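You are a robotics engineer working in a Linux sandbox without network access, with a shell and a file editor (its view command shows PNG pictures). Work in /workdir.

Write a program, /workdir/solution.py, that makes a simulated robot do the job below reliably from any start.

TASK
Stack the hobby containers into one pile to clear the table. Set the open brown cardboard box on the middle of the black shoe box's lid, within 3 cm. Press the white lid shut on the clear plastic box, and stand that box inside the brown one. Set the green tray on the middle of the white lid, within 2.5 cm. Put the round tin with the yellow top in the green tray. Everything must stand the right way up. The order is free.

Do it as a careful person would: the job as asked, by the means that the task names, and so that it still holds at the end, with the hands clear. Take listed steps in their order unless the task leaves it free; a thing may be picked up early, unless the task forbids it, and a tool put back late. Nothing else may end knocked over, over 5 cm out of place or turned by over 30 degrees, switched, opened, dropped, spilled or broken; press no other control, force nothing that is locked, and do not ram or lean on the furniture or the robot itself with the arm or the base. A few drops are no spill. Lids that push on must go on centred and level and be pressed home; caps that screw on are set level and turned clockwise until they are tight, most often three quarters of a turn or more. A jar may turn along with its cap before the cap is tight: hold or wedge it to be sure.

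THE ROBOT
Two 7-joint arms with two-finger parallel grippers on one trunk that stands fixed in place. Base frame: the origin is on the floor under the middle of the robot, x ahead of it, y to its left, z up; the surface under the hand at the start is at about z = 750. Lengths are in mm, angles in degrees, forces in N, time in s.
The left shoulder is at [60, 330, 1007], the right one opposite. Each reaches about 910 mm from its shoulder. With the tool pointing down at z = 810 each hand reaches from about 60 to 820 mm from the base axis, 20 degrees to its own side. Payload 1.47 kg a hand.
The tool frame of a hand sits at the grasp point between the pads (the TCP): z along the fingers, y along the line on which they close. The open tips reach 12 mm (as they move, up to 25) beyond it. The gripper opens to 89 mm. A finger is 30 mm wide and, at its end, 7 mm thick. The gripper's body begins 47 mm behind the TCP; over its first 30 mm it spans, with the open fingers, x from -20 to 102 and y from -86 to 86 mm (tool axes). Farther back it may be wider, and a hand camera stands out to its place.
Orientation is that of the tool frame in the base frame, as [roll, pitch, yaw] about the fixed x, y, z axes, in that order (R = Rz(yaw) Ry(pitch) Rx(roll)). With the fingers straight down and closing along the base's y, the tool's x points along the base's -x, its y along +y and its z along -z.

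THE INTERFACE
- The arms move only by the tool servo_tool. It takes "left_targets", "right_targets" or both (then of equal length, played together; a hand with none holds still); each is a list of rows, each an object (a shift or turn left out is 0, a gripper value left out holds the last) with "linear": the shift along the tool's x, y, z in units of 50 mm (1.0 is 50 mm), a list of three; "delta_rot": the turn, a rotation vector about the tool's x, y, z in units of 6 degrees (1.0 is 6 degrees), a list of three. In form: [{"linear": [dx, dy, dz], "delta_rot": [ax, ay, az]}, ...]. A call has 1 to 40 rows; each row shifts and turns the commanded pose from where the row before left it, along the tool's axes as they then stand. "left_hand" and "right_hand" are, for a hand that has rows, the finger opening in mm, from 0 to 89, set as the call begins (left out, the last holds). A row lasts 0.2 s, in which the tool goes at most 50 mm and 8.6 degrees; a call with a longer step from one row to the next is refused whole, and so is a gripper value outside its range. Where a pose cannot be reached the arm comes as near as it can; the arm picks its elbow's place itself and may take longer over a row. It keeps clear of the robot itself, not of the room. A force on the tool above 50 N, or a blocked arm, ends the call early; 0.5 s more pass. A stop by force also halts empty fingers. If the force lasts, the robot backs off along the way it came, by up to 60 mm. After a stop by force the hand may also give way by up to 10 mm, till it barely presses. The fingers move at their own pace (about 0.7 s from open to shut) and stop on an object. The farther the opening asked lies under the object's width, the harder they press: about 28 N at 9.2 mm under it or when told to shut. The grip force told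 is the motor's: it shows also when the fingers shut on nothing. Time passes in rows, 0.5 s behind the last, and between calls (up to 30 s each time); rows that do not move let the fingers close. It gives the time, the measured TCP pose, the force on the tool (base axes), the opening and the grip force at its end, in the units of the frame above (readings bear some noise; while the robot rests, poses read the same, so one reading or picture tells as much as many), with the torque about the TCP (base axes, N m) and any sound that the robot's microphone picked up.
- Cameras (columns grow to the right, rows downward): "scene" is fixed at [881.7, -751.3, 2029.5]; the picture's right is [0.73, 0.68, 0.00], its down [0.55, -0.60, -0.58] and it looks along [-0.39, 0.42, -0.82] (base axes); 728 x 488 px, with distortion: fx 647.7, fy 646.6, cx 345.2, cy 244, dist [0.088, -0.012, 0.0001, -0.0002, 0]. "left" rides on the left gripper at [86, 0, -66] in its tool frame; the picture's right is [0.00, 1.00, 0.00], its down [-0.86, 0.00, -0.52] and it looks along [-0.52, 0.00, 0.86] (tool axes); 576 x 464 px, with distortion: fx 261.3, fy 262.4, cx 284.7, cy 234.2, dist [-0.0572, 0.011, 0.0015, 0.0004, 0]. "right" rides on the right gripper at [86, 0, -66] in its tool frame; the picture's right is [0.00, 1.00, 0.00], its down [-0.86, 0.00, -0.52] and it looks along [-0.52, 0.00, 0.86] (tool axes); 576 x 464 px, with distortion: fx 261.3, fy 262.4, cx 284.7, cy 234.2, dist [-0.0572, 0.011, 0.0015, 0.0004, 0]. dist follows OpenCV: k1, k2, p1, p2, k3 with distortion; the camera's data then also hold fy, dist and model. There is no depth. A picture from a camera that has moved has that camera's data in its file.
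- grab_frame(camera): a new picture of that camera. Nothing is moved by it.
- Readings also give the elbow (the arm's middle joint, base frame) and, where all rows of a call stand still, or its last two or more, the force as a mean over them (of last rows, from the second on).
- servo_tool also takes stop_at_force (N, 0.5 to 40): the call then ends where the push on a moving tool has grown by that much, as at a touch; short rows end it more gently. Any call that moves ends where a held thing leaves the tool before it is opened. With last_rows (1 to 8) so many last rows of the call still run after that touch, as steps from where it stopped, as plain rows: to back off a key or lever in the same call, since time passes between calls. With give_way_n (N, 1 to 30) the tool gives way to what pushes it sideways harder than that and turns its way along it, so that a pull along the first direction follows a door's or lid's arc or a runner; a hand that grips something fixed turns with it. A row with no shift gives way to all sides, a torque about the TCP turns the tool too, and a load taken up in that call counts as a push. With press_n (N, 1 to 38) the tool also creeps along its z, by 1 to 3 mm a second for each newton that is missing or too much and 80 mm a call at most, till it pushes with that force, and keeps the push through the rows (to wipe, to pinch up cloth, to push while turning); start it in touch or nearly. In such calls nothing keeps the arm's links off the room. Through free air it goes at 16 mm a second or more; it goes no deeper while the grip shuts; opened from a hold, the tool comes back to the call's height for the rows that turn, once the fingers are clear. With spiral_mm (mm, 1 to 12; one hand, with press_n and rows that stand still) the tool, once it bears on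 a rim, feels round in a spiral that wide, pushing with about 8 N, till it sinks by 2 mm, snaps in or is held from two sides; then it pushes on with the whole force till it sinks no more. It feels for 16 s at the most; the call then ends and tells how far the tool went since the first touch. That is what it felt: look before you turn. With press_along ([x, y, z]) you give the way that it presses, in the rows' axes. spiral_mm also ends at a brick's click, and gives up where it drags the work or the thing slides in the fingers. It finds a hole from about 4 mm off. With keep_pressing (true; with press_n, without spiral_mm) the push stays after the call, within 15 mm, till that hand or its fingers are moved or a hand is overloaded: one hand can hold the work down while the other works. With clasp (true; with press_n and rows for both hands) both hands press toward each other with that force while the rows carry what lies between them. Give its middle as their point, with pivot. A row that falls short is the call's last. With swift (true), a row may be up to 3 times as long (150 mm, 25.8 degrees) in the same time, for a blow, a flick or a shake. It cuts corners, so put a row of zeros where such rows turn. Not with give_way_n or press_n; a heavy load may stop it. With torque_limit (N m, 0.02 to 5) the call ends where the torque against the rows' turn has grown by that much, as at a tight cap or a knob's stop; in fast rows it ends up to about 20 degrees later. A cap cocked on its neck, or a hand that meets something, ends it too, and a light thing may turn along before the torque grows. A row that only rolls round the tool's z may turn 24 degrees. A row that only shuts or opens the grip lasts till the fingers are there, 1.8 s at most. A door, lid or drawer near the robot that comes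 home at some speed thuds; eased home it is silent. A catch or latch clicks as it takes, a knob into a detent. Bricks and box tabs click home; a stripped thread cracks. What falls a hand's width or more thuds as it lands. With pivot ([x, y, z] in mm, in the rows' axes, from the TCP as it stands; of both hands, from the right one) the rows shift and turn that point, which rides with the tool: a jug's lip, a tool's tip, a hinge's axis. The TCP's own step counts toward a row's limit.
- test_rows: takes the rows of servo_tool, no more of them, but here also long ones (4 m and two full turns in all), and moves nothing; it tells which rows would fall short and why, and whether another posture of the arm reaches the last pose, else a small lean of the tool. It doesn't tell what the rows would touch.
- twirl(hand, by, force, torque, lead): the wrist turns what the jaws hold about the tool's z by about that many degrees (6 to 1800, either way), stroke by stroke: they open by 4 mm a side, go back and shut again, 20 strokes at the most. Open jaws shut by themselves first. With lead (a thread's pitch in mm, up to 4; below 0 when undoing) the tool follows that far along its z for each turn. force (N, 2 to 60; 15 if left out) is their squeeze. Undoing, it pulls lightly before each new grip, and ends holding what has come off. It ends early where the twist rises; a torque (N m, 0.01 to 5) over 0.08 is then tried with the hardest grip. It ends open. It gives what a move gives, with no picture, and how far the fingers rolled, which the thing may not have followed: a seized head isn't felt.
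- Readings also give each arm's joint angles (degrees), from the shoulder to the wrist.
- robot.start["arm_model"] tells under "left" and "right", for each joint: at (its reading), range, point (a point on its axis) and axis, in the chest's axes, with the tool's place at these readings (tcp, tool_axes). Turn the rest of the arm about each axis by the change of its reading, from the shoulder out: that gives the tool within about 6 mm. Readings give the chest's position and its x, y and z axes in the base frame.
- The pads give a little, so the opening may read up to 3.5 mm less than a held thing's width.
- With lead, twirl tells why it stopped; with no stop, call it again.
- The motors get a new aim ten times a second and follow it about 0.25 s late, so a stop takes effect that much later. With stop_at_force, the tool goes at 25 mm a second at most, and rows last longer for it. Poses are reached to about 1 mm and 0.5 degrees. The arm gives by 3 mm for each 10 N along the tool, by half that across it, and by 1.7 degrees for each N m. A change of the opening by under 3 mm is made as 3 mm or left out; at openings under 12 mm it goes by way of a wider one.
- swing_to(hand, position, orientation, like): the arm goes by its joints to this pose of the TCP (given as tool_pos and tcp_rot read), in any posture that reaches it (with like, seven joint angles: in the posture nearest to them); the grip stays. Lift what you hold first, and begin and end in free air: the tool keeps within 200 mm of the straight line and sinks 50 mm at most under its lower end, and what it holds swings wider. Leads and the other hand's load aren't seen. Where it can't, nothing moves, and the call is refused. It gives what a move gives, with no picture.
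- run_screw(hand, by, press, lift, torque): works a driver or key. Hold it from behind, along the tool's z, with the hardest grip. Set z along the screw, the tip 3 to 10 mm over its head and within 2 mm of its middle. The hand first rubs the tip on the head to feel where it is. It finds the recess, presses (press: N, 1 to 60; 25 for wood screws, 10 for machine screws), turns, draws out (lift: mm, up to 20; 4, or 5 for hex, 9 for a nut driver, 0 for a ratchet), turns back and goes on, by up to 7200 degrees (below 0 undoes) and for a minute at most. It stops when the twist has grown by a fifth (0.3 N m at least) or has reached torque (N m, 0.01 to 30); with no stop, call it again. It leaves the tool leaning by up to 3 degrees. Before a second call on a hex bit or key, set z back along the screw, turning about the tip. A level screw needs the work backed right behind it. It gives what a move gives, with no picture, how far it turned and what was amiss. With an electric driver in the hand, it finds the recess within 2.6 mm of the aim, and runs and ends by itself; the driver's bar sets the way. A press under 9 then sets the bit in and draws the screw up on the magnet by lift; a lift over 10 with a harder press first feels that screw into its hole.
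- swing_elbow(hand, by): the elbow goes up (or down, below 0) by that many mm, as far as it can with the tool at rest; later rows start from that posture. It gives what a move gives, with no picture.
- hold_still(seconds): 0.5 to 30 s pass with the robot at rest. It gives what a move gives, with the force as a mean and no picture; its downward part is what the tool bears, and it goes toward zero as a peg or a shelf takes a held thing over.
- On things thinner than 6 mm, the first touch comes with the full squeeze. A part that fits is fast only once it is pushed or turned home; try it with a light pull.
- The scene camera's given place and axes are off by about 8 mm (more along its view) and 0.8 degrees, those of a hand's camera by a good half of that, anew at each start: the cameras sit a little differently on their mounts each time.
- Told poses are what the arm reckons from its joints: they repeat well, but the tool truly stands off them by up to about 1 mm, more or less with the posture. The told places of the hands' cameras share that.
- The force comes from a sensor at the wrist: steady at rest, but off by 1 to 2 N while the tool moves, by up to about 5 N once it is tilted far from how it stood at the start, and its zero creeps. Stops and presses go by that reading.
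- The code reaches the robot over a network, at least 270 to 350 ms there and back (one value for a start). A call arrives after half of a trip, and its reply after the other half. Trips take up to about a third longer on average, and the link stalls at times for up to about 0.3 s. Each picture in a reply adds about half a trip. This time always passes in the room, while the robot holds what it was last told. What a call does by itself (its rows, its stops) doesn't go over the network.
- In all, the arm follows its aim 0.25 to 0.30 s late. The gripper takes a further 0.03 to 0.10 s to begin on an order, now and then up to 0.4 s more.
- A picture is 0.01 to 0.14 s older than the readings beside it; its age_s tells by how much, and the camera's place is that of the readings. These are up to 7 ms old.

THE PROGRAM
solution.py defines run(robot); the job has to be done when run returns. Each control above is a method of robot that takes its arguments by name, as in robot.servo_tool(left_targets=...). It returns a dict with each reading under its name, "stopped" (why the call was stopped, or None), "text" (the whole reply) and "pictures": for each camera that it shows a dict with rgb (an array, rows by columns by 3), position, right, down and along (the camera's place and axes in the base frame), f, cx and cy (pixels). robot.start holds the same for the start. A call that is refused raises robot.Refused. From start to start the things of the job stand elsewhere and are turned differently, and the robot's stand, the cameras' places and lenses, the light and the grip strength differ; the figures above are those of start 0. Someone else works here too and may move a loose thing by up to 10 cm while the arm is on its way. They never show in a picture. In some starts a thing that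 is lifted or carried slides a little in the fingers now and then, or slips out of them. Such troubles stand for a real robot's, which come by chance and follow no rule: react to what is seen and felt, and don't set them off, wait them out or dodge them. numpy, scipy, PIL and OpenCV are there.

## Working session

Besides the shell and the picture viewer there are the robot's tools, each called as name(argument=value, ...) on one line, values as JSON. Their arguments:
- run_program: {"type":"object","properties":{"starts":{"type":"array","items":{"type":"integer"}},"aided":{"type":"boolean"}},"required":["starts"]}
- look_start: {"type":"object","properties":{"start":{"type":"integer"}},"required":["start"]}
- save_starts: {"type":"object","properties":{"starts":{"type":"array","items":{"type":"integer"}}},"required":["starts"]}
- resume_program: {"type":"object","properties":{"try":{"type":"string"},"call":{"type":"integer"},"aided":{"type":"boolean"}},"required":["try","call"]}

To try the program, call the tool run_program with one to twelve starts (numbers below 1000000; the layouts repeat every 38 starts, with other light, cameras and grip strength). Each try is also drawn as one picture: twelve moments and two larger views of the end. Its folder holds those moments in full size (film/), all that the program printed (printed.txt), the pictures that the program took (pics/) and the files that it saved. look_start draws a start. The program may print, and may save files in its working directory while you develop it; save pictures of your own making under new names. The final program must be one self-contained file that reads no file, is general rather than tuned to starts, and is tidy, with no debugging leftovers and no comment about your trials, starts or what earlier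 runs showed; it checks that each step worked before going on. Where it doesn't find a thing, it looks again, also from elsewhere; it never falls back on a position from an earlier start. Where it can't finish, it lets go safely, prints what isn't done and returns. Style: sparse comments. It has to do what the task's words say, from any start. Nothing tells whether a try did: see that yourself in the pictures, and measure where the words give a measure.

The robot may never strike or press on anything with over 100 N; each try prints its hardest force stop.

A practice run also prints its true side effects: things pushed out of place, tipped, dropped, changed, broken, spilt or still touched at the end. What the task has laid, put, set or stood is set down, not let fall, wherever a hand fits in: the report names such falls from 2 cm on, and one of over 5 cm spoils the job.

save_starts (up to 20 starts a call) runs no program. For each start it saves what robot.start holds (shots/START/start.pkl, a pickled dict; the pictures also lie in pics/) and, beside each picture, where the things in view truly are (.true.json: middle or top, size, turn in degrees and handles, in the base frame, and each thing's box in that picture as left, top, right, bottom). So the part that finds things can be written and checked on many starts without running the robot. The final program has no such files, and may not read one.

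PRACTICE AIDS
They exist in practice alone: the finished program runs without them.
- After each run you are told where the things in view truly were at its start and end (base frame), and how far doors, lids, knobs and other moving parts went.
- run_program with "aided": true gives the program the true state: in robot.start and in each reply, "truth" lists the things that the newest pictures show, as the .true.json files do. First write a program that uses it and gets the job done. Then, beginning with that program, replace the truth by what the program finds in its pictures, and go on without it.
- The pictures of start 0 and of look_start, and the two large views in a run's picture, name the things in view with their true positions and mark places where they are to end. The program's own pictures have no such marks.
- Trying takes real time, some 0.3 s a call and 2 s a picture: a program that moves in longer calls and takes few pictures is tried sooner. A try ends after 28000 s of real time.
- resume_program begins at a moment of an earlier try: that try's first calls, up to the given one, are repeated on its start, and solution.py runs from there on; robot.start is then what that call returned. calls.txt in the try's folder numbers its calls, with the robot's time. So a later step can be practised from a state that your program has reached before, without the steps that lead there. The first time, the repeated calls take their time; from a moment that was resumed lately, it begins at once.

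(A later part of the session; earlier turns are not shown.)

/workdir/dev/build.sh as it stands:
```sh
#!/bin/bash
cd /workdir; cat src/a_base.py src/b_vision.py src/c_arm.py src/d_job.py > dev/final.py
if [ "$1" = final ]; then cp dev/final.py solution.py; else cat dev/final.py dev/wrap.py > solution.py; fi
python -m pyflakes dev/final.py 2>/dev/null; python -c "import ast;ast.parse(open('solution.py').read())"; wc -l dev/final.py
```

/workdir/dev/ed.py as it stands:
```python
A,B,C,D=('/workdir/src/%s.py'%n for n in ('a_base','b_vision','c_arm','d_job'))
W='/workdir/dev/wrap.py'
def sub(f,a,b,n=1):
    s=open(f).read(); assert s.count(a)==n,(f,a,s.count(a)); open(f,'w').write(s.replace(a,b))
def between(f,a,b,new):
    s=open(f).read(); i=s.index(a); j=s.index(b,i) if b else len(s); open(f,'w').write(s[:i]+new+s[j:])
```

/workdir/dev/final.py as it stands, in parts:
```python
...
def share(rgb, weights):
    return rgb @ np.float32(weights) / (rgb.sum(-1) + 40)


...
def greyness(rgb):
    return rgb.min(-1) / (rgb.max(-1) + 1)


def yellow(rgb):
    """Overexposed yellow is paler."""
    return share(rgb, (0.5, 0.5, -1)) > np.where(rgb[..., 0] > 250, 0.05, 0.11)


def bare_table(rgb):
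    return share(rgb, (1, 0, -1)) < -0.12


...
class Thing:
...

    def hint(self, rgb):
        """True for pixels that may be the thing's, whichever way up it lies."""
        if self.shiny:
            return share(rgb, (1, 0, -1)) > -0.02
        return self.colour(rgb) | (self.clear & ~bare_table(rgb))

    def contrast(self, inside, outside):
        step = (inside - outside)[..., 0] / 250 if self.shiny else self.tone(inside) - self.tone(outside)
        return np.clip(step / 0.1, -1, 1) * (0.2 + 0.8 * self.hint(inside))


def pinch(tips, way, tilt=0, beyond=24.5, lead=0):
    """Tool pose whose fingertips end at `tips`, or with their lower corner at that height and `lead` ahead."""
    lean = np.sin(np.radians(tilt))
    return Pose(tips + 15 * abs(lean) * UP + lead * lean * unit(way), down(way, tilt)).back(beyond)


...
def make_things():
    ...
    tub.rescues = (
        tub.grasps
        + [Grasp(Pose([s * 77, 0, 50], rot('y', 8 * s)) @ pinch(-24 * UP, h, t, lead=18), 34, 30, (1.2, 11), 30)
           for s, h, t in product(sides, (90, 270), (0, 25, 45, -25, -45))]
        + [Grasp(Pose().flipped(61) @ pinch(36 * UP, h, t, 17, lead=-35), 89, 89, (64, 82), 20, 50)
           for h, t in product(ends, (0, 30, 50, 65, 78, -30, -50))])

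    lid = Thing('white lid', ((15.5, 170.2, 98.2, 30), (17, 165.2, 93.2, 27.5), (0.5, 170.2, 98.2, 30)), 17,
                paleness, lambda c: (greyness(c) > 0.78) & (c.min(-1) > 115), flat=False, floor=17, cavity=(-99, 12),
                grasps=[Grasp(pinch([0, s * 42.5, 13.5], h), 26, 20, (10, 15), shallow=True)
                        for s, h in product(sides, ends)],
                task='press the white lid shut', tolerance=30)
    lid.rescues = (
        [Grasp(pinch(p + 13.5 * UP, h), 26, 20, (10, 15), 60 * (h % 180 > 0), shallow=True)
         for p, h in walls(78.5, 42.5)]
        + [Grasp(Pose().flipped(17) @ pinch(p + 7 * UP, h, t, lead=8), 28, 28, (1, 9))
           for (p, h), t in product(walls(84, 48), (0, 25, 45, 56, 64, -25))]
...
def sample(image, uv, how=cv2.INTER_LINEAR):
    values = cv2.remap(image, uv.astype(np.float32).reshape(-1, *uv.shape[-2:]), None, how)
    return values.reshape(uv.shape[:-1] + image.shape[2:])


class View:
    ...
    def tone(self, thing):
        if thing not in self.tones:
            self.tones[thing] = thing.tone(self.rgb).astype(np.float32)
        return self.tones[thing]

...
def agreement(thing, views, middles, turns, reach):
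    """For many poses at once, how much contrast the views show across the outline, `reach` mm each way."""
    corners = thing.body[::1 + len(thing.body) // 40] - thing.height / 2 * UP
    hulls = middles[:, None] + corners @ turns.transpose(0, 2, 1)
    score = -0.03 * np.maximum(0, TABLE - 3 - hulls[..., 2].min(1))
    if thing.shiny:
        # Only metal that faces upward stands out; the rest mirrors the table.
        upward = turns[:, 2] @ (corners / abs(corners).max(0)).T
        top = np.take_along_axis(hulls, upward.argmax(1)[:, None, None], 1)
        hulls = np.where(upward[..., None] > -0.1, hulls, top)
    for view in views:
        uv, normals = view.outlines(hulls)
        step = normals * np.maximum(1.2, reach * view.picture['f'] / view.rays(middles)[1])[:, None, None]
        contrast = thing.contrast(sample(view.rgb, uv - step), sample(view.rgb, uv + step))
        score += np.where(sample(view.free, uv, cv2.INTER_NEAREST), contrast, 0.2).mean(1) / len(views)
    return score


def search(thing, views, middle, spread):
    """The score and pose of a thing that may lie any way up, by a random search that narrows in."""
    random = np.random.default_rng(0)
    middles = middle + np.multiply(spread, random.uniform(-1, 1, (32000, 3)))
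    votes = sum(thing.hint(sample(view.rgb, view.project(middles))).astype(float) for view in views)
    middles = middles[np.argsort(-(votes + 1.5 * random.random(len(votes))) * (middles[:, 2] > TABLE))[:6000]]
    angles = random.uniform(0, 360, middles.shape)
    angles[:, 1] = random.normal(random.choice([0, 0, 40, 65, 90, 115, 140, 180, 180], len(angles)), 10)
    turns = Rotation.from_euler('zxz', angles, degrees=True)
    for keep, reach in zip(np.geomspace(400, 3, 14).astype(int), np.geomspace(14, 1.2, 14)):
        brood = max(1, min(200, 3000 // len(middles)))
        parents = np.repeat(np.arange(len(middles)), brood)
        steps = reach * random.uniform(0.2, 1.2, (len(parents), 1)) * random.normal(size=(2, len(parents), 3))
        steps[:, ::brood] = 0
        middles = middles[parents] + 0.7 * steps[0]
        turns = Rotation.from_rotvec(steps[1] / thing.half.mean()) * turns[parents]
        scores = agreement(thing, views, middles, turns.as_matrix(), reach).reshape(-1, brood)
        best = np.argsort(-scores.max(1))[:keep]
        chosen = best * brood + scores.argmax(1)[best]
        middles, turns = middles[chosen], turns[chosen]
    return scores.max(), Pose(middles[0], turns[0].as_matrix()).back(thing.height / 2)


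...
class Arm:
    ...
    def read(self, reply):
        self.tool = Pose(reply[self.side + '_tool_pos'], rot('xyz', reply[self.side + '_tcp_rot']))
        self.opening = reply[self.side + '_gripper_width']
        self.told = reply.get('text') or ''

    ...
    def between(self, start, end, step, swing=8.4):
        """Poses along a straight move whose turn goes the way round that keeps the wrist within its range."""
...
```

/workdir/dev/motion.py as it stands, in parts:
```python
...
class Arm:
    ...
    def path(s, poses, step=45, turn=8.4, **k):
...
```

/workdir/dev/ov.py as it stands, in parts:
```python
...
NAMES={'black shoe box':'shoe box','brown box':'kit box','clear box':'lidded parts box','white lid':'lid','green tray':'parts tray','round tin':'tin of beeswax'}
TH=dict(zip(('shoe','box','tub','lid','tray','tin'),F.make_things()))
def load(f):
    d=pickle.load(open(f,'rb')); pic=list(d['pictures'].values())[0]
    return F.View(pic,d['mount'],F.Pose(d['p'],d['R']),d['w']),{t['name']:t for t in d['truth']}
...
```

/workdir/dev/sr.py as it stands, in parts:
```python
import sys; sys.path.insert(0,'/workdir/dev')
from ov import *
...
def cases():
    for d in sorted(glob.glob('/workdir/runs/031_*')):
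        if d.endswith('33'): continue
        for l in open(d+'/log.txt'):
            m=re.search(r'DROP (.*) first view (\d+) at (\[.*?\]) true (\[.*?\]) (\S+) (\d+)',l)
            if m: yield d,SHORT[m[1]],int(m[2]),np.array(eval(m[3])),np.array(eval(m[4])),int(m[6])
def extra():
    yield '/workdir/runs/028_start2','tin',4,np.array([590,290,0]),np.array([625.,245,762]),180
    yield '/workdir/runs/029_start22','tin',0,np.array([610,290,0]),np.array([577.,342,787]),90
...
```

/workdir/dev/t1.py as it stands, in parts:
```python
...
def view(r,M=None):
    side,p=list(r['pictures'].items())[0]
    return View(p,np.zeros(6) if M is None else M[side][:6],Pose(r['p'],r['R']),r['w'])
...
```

```bash
cd /workdir && python - <<'E'
import sys; sys.path.insert(0,'/workdir/dev')
from ed import *
sub(B,'''        contrast = thing.contrast(sample(view.rgb, uv - step), sample(view.rgb, uv + step))
''','''        inward = uv.mean(1, keepdims=True) - uv
        contrast = thing.contrast(*(sample(view.rgb, uv + d) for d in (-step, step, 0.3 * inward)))
''')
between(A,"    def hint(self","def pinch(",'''    def hint(self, rgb):
        """True for pixels that may be the thing's, whichever way up it lies."""
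        if self.shiny:
            return share(rgb, (1, 0, -1)) > -0.02
        return self.colour(rgb) | (self.clear & ~bare_table(rgb))

    def contrast(self, inside, outside, deep):
        step = (inside - outside)[..., 0] / 250 if self.shiny else self.tone(inside) - self.tone(outside)
        fitting = self.hint(inside) & ~(white(deep) if self.clear else ~self.hint(deep))
        return np.clip(step / 0.1, -1, 1) * (0.2 + 0.8 * fitting)


''')
sub(A,'''def yellow(rgb):''','''def white(rgb):
    return (greyness(rgb) > 0.78) & (rgb.min(-1) > 115)


def yellow(rgb):''')
sub(A,"paleness, lambda c: (greyness(c) > 0.78) & (c.min(-1) > 115), flat=False","paleness, white, flat=False")
sub(B,'''def search(thing, views, middle, spread):''','''def search(thing, views, middle, spread, avoid=()):''')
sub(B,'''        scores = agreement(thing, views, middles, turns.as_matrix(), reach).reshape(-1, brood)
''','''        barred = sum(np.linalg.norm(middles - spot, axis=1) < 45 for spot in avoid)
        scores = (agreement(thing, views, middles, turns.as_matrix(), reach) - barred).reshape(-1, brood)
''')
E
dev/build.sh; cat > dev/t12.py <<'E'
import sys; sys.path.insert(0,'/workdir/dev')
from sr import cases,extra,load,TH,glob,time,np,cv2,re,pickle,NAMES
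import final as F
SH={'brown box':'box','clear box':'tub','white lid':'lid','green tray':'tray','round tin':'tin'}
def V(d,ks): return [load(glob.glob(d+'/s%03d_*'%k)[0])[0] for k in ks]
def allcases():
    for d,n,k,at,ct,tilt in [*cases(),*extra()]:
        ks=[k+i for i in (range(6) if '031' in d else (3,1,2,0,1,2))]
        yield d,n,ks[:3],ks[3:],np.array([*at[:2],860.]),np.array(ct,float),tilt
    for d in sorted(glob.glob('/workdir/runs/03[2-9]_*')):
        L=open(d+'/log.txt').read(); seen=[]
        S=[(int(m[1]),SH[m[2]]) for m in re.finditer(r'SEARCH (\d+) (\w+ \w+) ',L)]
        fs=sorted(glob.glob(d+'/s*.pkl'))
        for (k,n),(k2,n2) in zip(S,S[1:]):
            a,b=(pickle.load(open(fs[j],'rb')) for j in (k+1,k2+1))
            if k2!=k+3 or abs(a['p'][2]-1170)>4 or abs(b['p'][2]-1170)<3: continue
            t={x['name']:x for x in pickle.load(open(fs[min(k2+4,len(fs)-1)],'rb'))['truth']}[NAMES[TH[n].name]]; ct=np.array(t['centre'],float)
            mid=np.mean([pickle.load(open(fs[j],'rb'))['p'] for j in (k,k+2)],0); mid[2]=860
            key=(n,*np.round(ct/25),*np.round(b['p'][:2]/60))
            if key in seen or len([s for s in seen if s[0]==n])>=5: continue
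            seen.append(key); yield d,n,[k,k+1,k+2],[k2,k2+1,k2+2],mid,ct,t['tilt']
if __name__=='__main__':
  for d,n,fk,nk,mid,ct,tilt in allcases():
    if len(sys.argv)>1 and n not in sys.argv[1:]: continue
    t=TH[n]; far,near=V(d,fk),V(d,nk); out=[]; av=[]
    for i in range(3):
        s,p=F.search(t,far,mid,(330,330,120),av); c=p@[0,0,t.height/2]; av.append(c); e=np.linalg.norm(c-ct); out.append('%.2f/%.0f'%(s,e))
        if e<40: break
    aim=np.mean([v.told.p+v.told.R[:,2]*0 for v in near],0)
    hit=np.linalg.norm((aim-ct)[:2])<110
    if hit: s2,p2=F.search(t,near,ct+[12,-12,10],35)
    else: s2,p2=F.search(t,near,np.array([*np.mean([pickle.load(open(glob.glob(d+'/s%03d_*'%k)[0],'rb'))['p'] for k in nk],0)[:2],850.]),(45,45,90))
    print(d[-11:],fk[0],n,'t',tilt,'z%.0f'%ct[2],'| far',*out,'| near' if hit else '| FALSE','%.2f/%.0f'%(s2,np.linalg.norm(p2@[0,0,t.height/2]-ct)),flush=True)
E
(python dev/t12.py tub box lid tray > dev/o1.txt &  python dev/t12.py tin > dev/o2.txt; wait); cat dev/o1.txt dev/o2.txt
```

```text
1374 dev/final.py
031_start24 29 lid t 10 z769 | far 0.87/3 | near 1.00/3
031_start24 39 tray t 6 z767 | far 0.98/3 | near 0.99/2
031_start25 21 box t 36 z828 | far 0.32/32 | near 0.52/9
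031_start26 17 box t 0 z768 | far 0.84/1 | near 0.96/3
031_start26 33 tub t 180 z780 | far 0.76/17 | near 0.99/2
031_start26 43 tray t 180 z758 | far 1.00/4 | near 1.00/3
031_start27 29 lid t 178 z760 | far 0.88/10 | near 0.87/5
031_start27 39 tray t 1 z760 | far 0.99/4 | near 1.00/1
031_start28 17 box t 0 z888 | far 0.68/4 | near 0.71/3
031_start28 36 tray t 0 z758 | far 0.99/1 | near 0.99/2
031_start29 23 tub t 80 z912 | far 0.38/417 0.38/395 0.30/266 | near 0.21/57
031_start30 23 tub t 81 z913 | far 0.33/361 0.34/391 0.32/387 | near 0.26/12
031_start30 35 tray t 1 z760 | far 0.99/3 | near 1.00/1
031_start32 19 box t 28 z830 | far 0.63/6 | near 0.74/4
/032_start2 0 lid t 170 z768 | far 0.96/10 | near 0.98/2
/032_start2 8 lid t 3 z763 | far 1.00/2 | near 1.00/1
/032_start2 15 tub t 0 z780 | far 0.88/8 | near 0.90/3
/032_start2 22 box t 0 z768 | far 0.58/35 | near 0.94/3
/032_start2 64 tray t 0 z758 | far 0.95/1 | near 0.98/2
/033_start1 23 tub t 28 z991 | far 0.40/333 0.49/408 0.33/317 | FALSE 0.53/359
/033_start1 31 tub t 83 z798 | far 0.46/316 0.31/642 0.33/445 | FALSE 0.21/333
/033_start1 311 tub t 83 z798 | far 0.42/299 0.33/456 0.40/19 | FALSE 0.19/361
/033_start4 23 tub t 0 z780 | far 0.71/32 | near 0.94/2
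/033_start4 41 lid t 180 z758 | far 0.79/6 | near 0.99/1
/033_start4 49 lid t 3 z763 | far 0.99/3 | near 1.00/1
/033_start4 69 tray t 2 z763 | far 0.81/3 | near 0.94/2
/033_start5 37 tray t 0 z758 | far 0.93/3 | near 1.00/2
/033_start6 27 tub t 81 z791 | far 0.39/5 | FALSE 0.21/209
/033_start6 35 tub t 81 z791 | far 0.39/20 | near 0.34/3
/033_start6 43 tub t 0 z780 | far 0.85/15 | near 1.00/2
/033_start6 61 lid t 179 z760 | far 0.67/7 | near 0.92/7
/033_start6 69 lid t 3 z763 | far 1.00/1 | near 1.00/3
/033_start6 90 tray t 58 z929 | far 0.53/21 | near 0.91/1
/033_start6 98 tray t 0 z758 | far 0.98/1 | near 1.00/1
/033_start7 23 tub t 0 z902 | far 0.72/1 | near 0.90/3
/033_start7 40 lid t 180 z758 | far 0.67/14 | near 0.85/7
/033_start7 48 lid t 3 z763 | far 1.00/2 | near 1.00/1
031_start24 49 tin t 144 z904 | far 0.91/2 | near 0.93/2
031_start26 53 tin t 0 z884 | far 1.00/1 | near 1.00/3
031_start27 49 tin t 0 z945 | far 0.99/3 | near 0.97/3
031_start28 46 tin t 0 z884 | far 1.00/3 | near 1.00/4
031_start29 36 tin t 0 z884 | far 1.00/2 | near 1.00/2
031_start30 45 tin t 180 z762 | far 0.89/3 | near 0.87/4
/028_start2 7 tin t 180 z762 | far 0.87/3 | near 0.86/3
029_start22 3 tin t 90 z787 | far 0.72/7 | near 0.69/7
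/032_start2 78 tin t 180 z762 | far 0.91/3 | near 0.89/3
/032_start2 86 tin t 180 z762 | far 0.85/4 | near 0.76/6
/032_start2 102 tin t 0 z762 | far 1.00/4 | near 1.00/3
/033_start4 87 tin t 90 z910 | far 0.57/290 0.61/299 0.53/440 | FALSE 0.63/168
/033_start4 95 tin t 90 z910 | far 0.53/295 0.58/147 0.50/447 | FALSE 0.46/159
/033_start4 101 tin t 90 z910 | far 0.59/287 0.58/11 | near 0.73/4
/033_start4 109 tin t 90 z910 | far 0.57/5 | FALSE 0.51/239
/033_start4 143 tin t 90 z909 | far 0.69/2 | FALSE 0.53/218
/033_start5 55 tin t 0 z762 | far 0.93/7 | near 1.00/3
/033_start6 117 tin t 14 z962 | far 1.00/3 | near 1.00/2
/033_start6 125 tin t 0 z762 | far 1.00/1 | near 1.00/2
/033_start7 76 tin t 0 z762 | far 0.60/620 0.61/548 0.51/547 | FALSE 0.55/554
/033_start7 82 tin t 0 z762 | far 0.54/590 0.54/482 0.49/519 | FALSE 0.56/585
/033_start7 94 tin t 0 z762 | far 0.51/1229 0.48/1216 0.45/728 | FALSE 0.46/1229
/033_start7 100 tin t 0 z762 | far 0.55/1228 0.56/702 0.52/1099 | FALSE 0.49/1228
/033_start7 106 tin t 0 z762 | far 0.47/15 | near 0.57/3
/033_start8 49 tin t 180 z12 | far 0.54/1546 0.47/1564 0.48/1582 | FALSE 0.50/1545
/033_start8 55 tin t 180 z12 | far 0.47/1812 0.46/1381 0.46/1732 | FALSE 0.28/1704
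/033_start8 67 tin t 180 z12 | far 0.48/2206 0.45/1948 0.51/2395 | FALSE 0.40/1983
/033_start8 73 tin t 180 z12 | far 0.56/2207 0.50/2222 0.44/2200 | FALSE 0.39/2208
/033_start8 79 tin t 180 z12 | far 0.46/1450 0.40/1598 0.41/1341 | FALSE 0.41/1561
```

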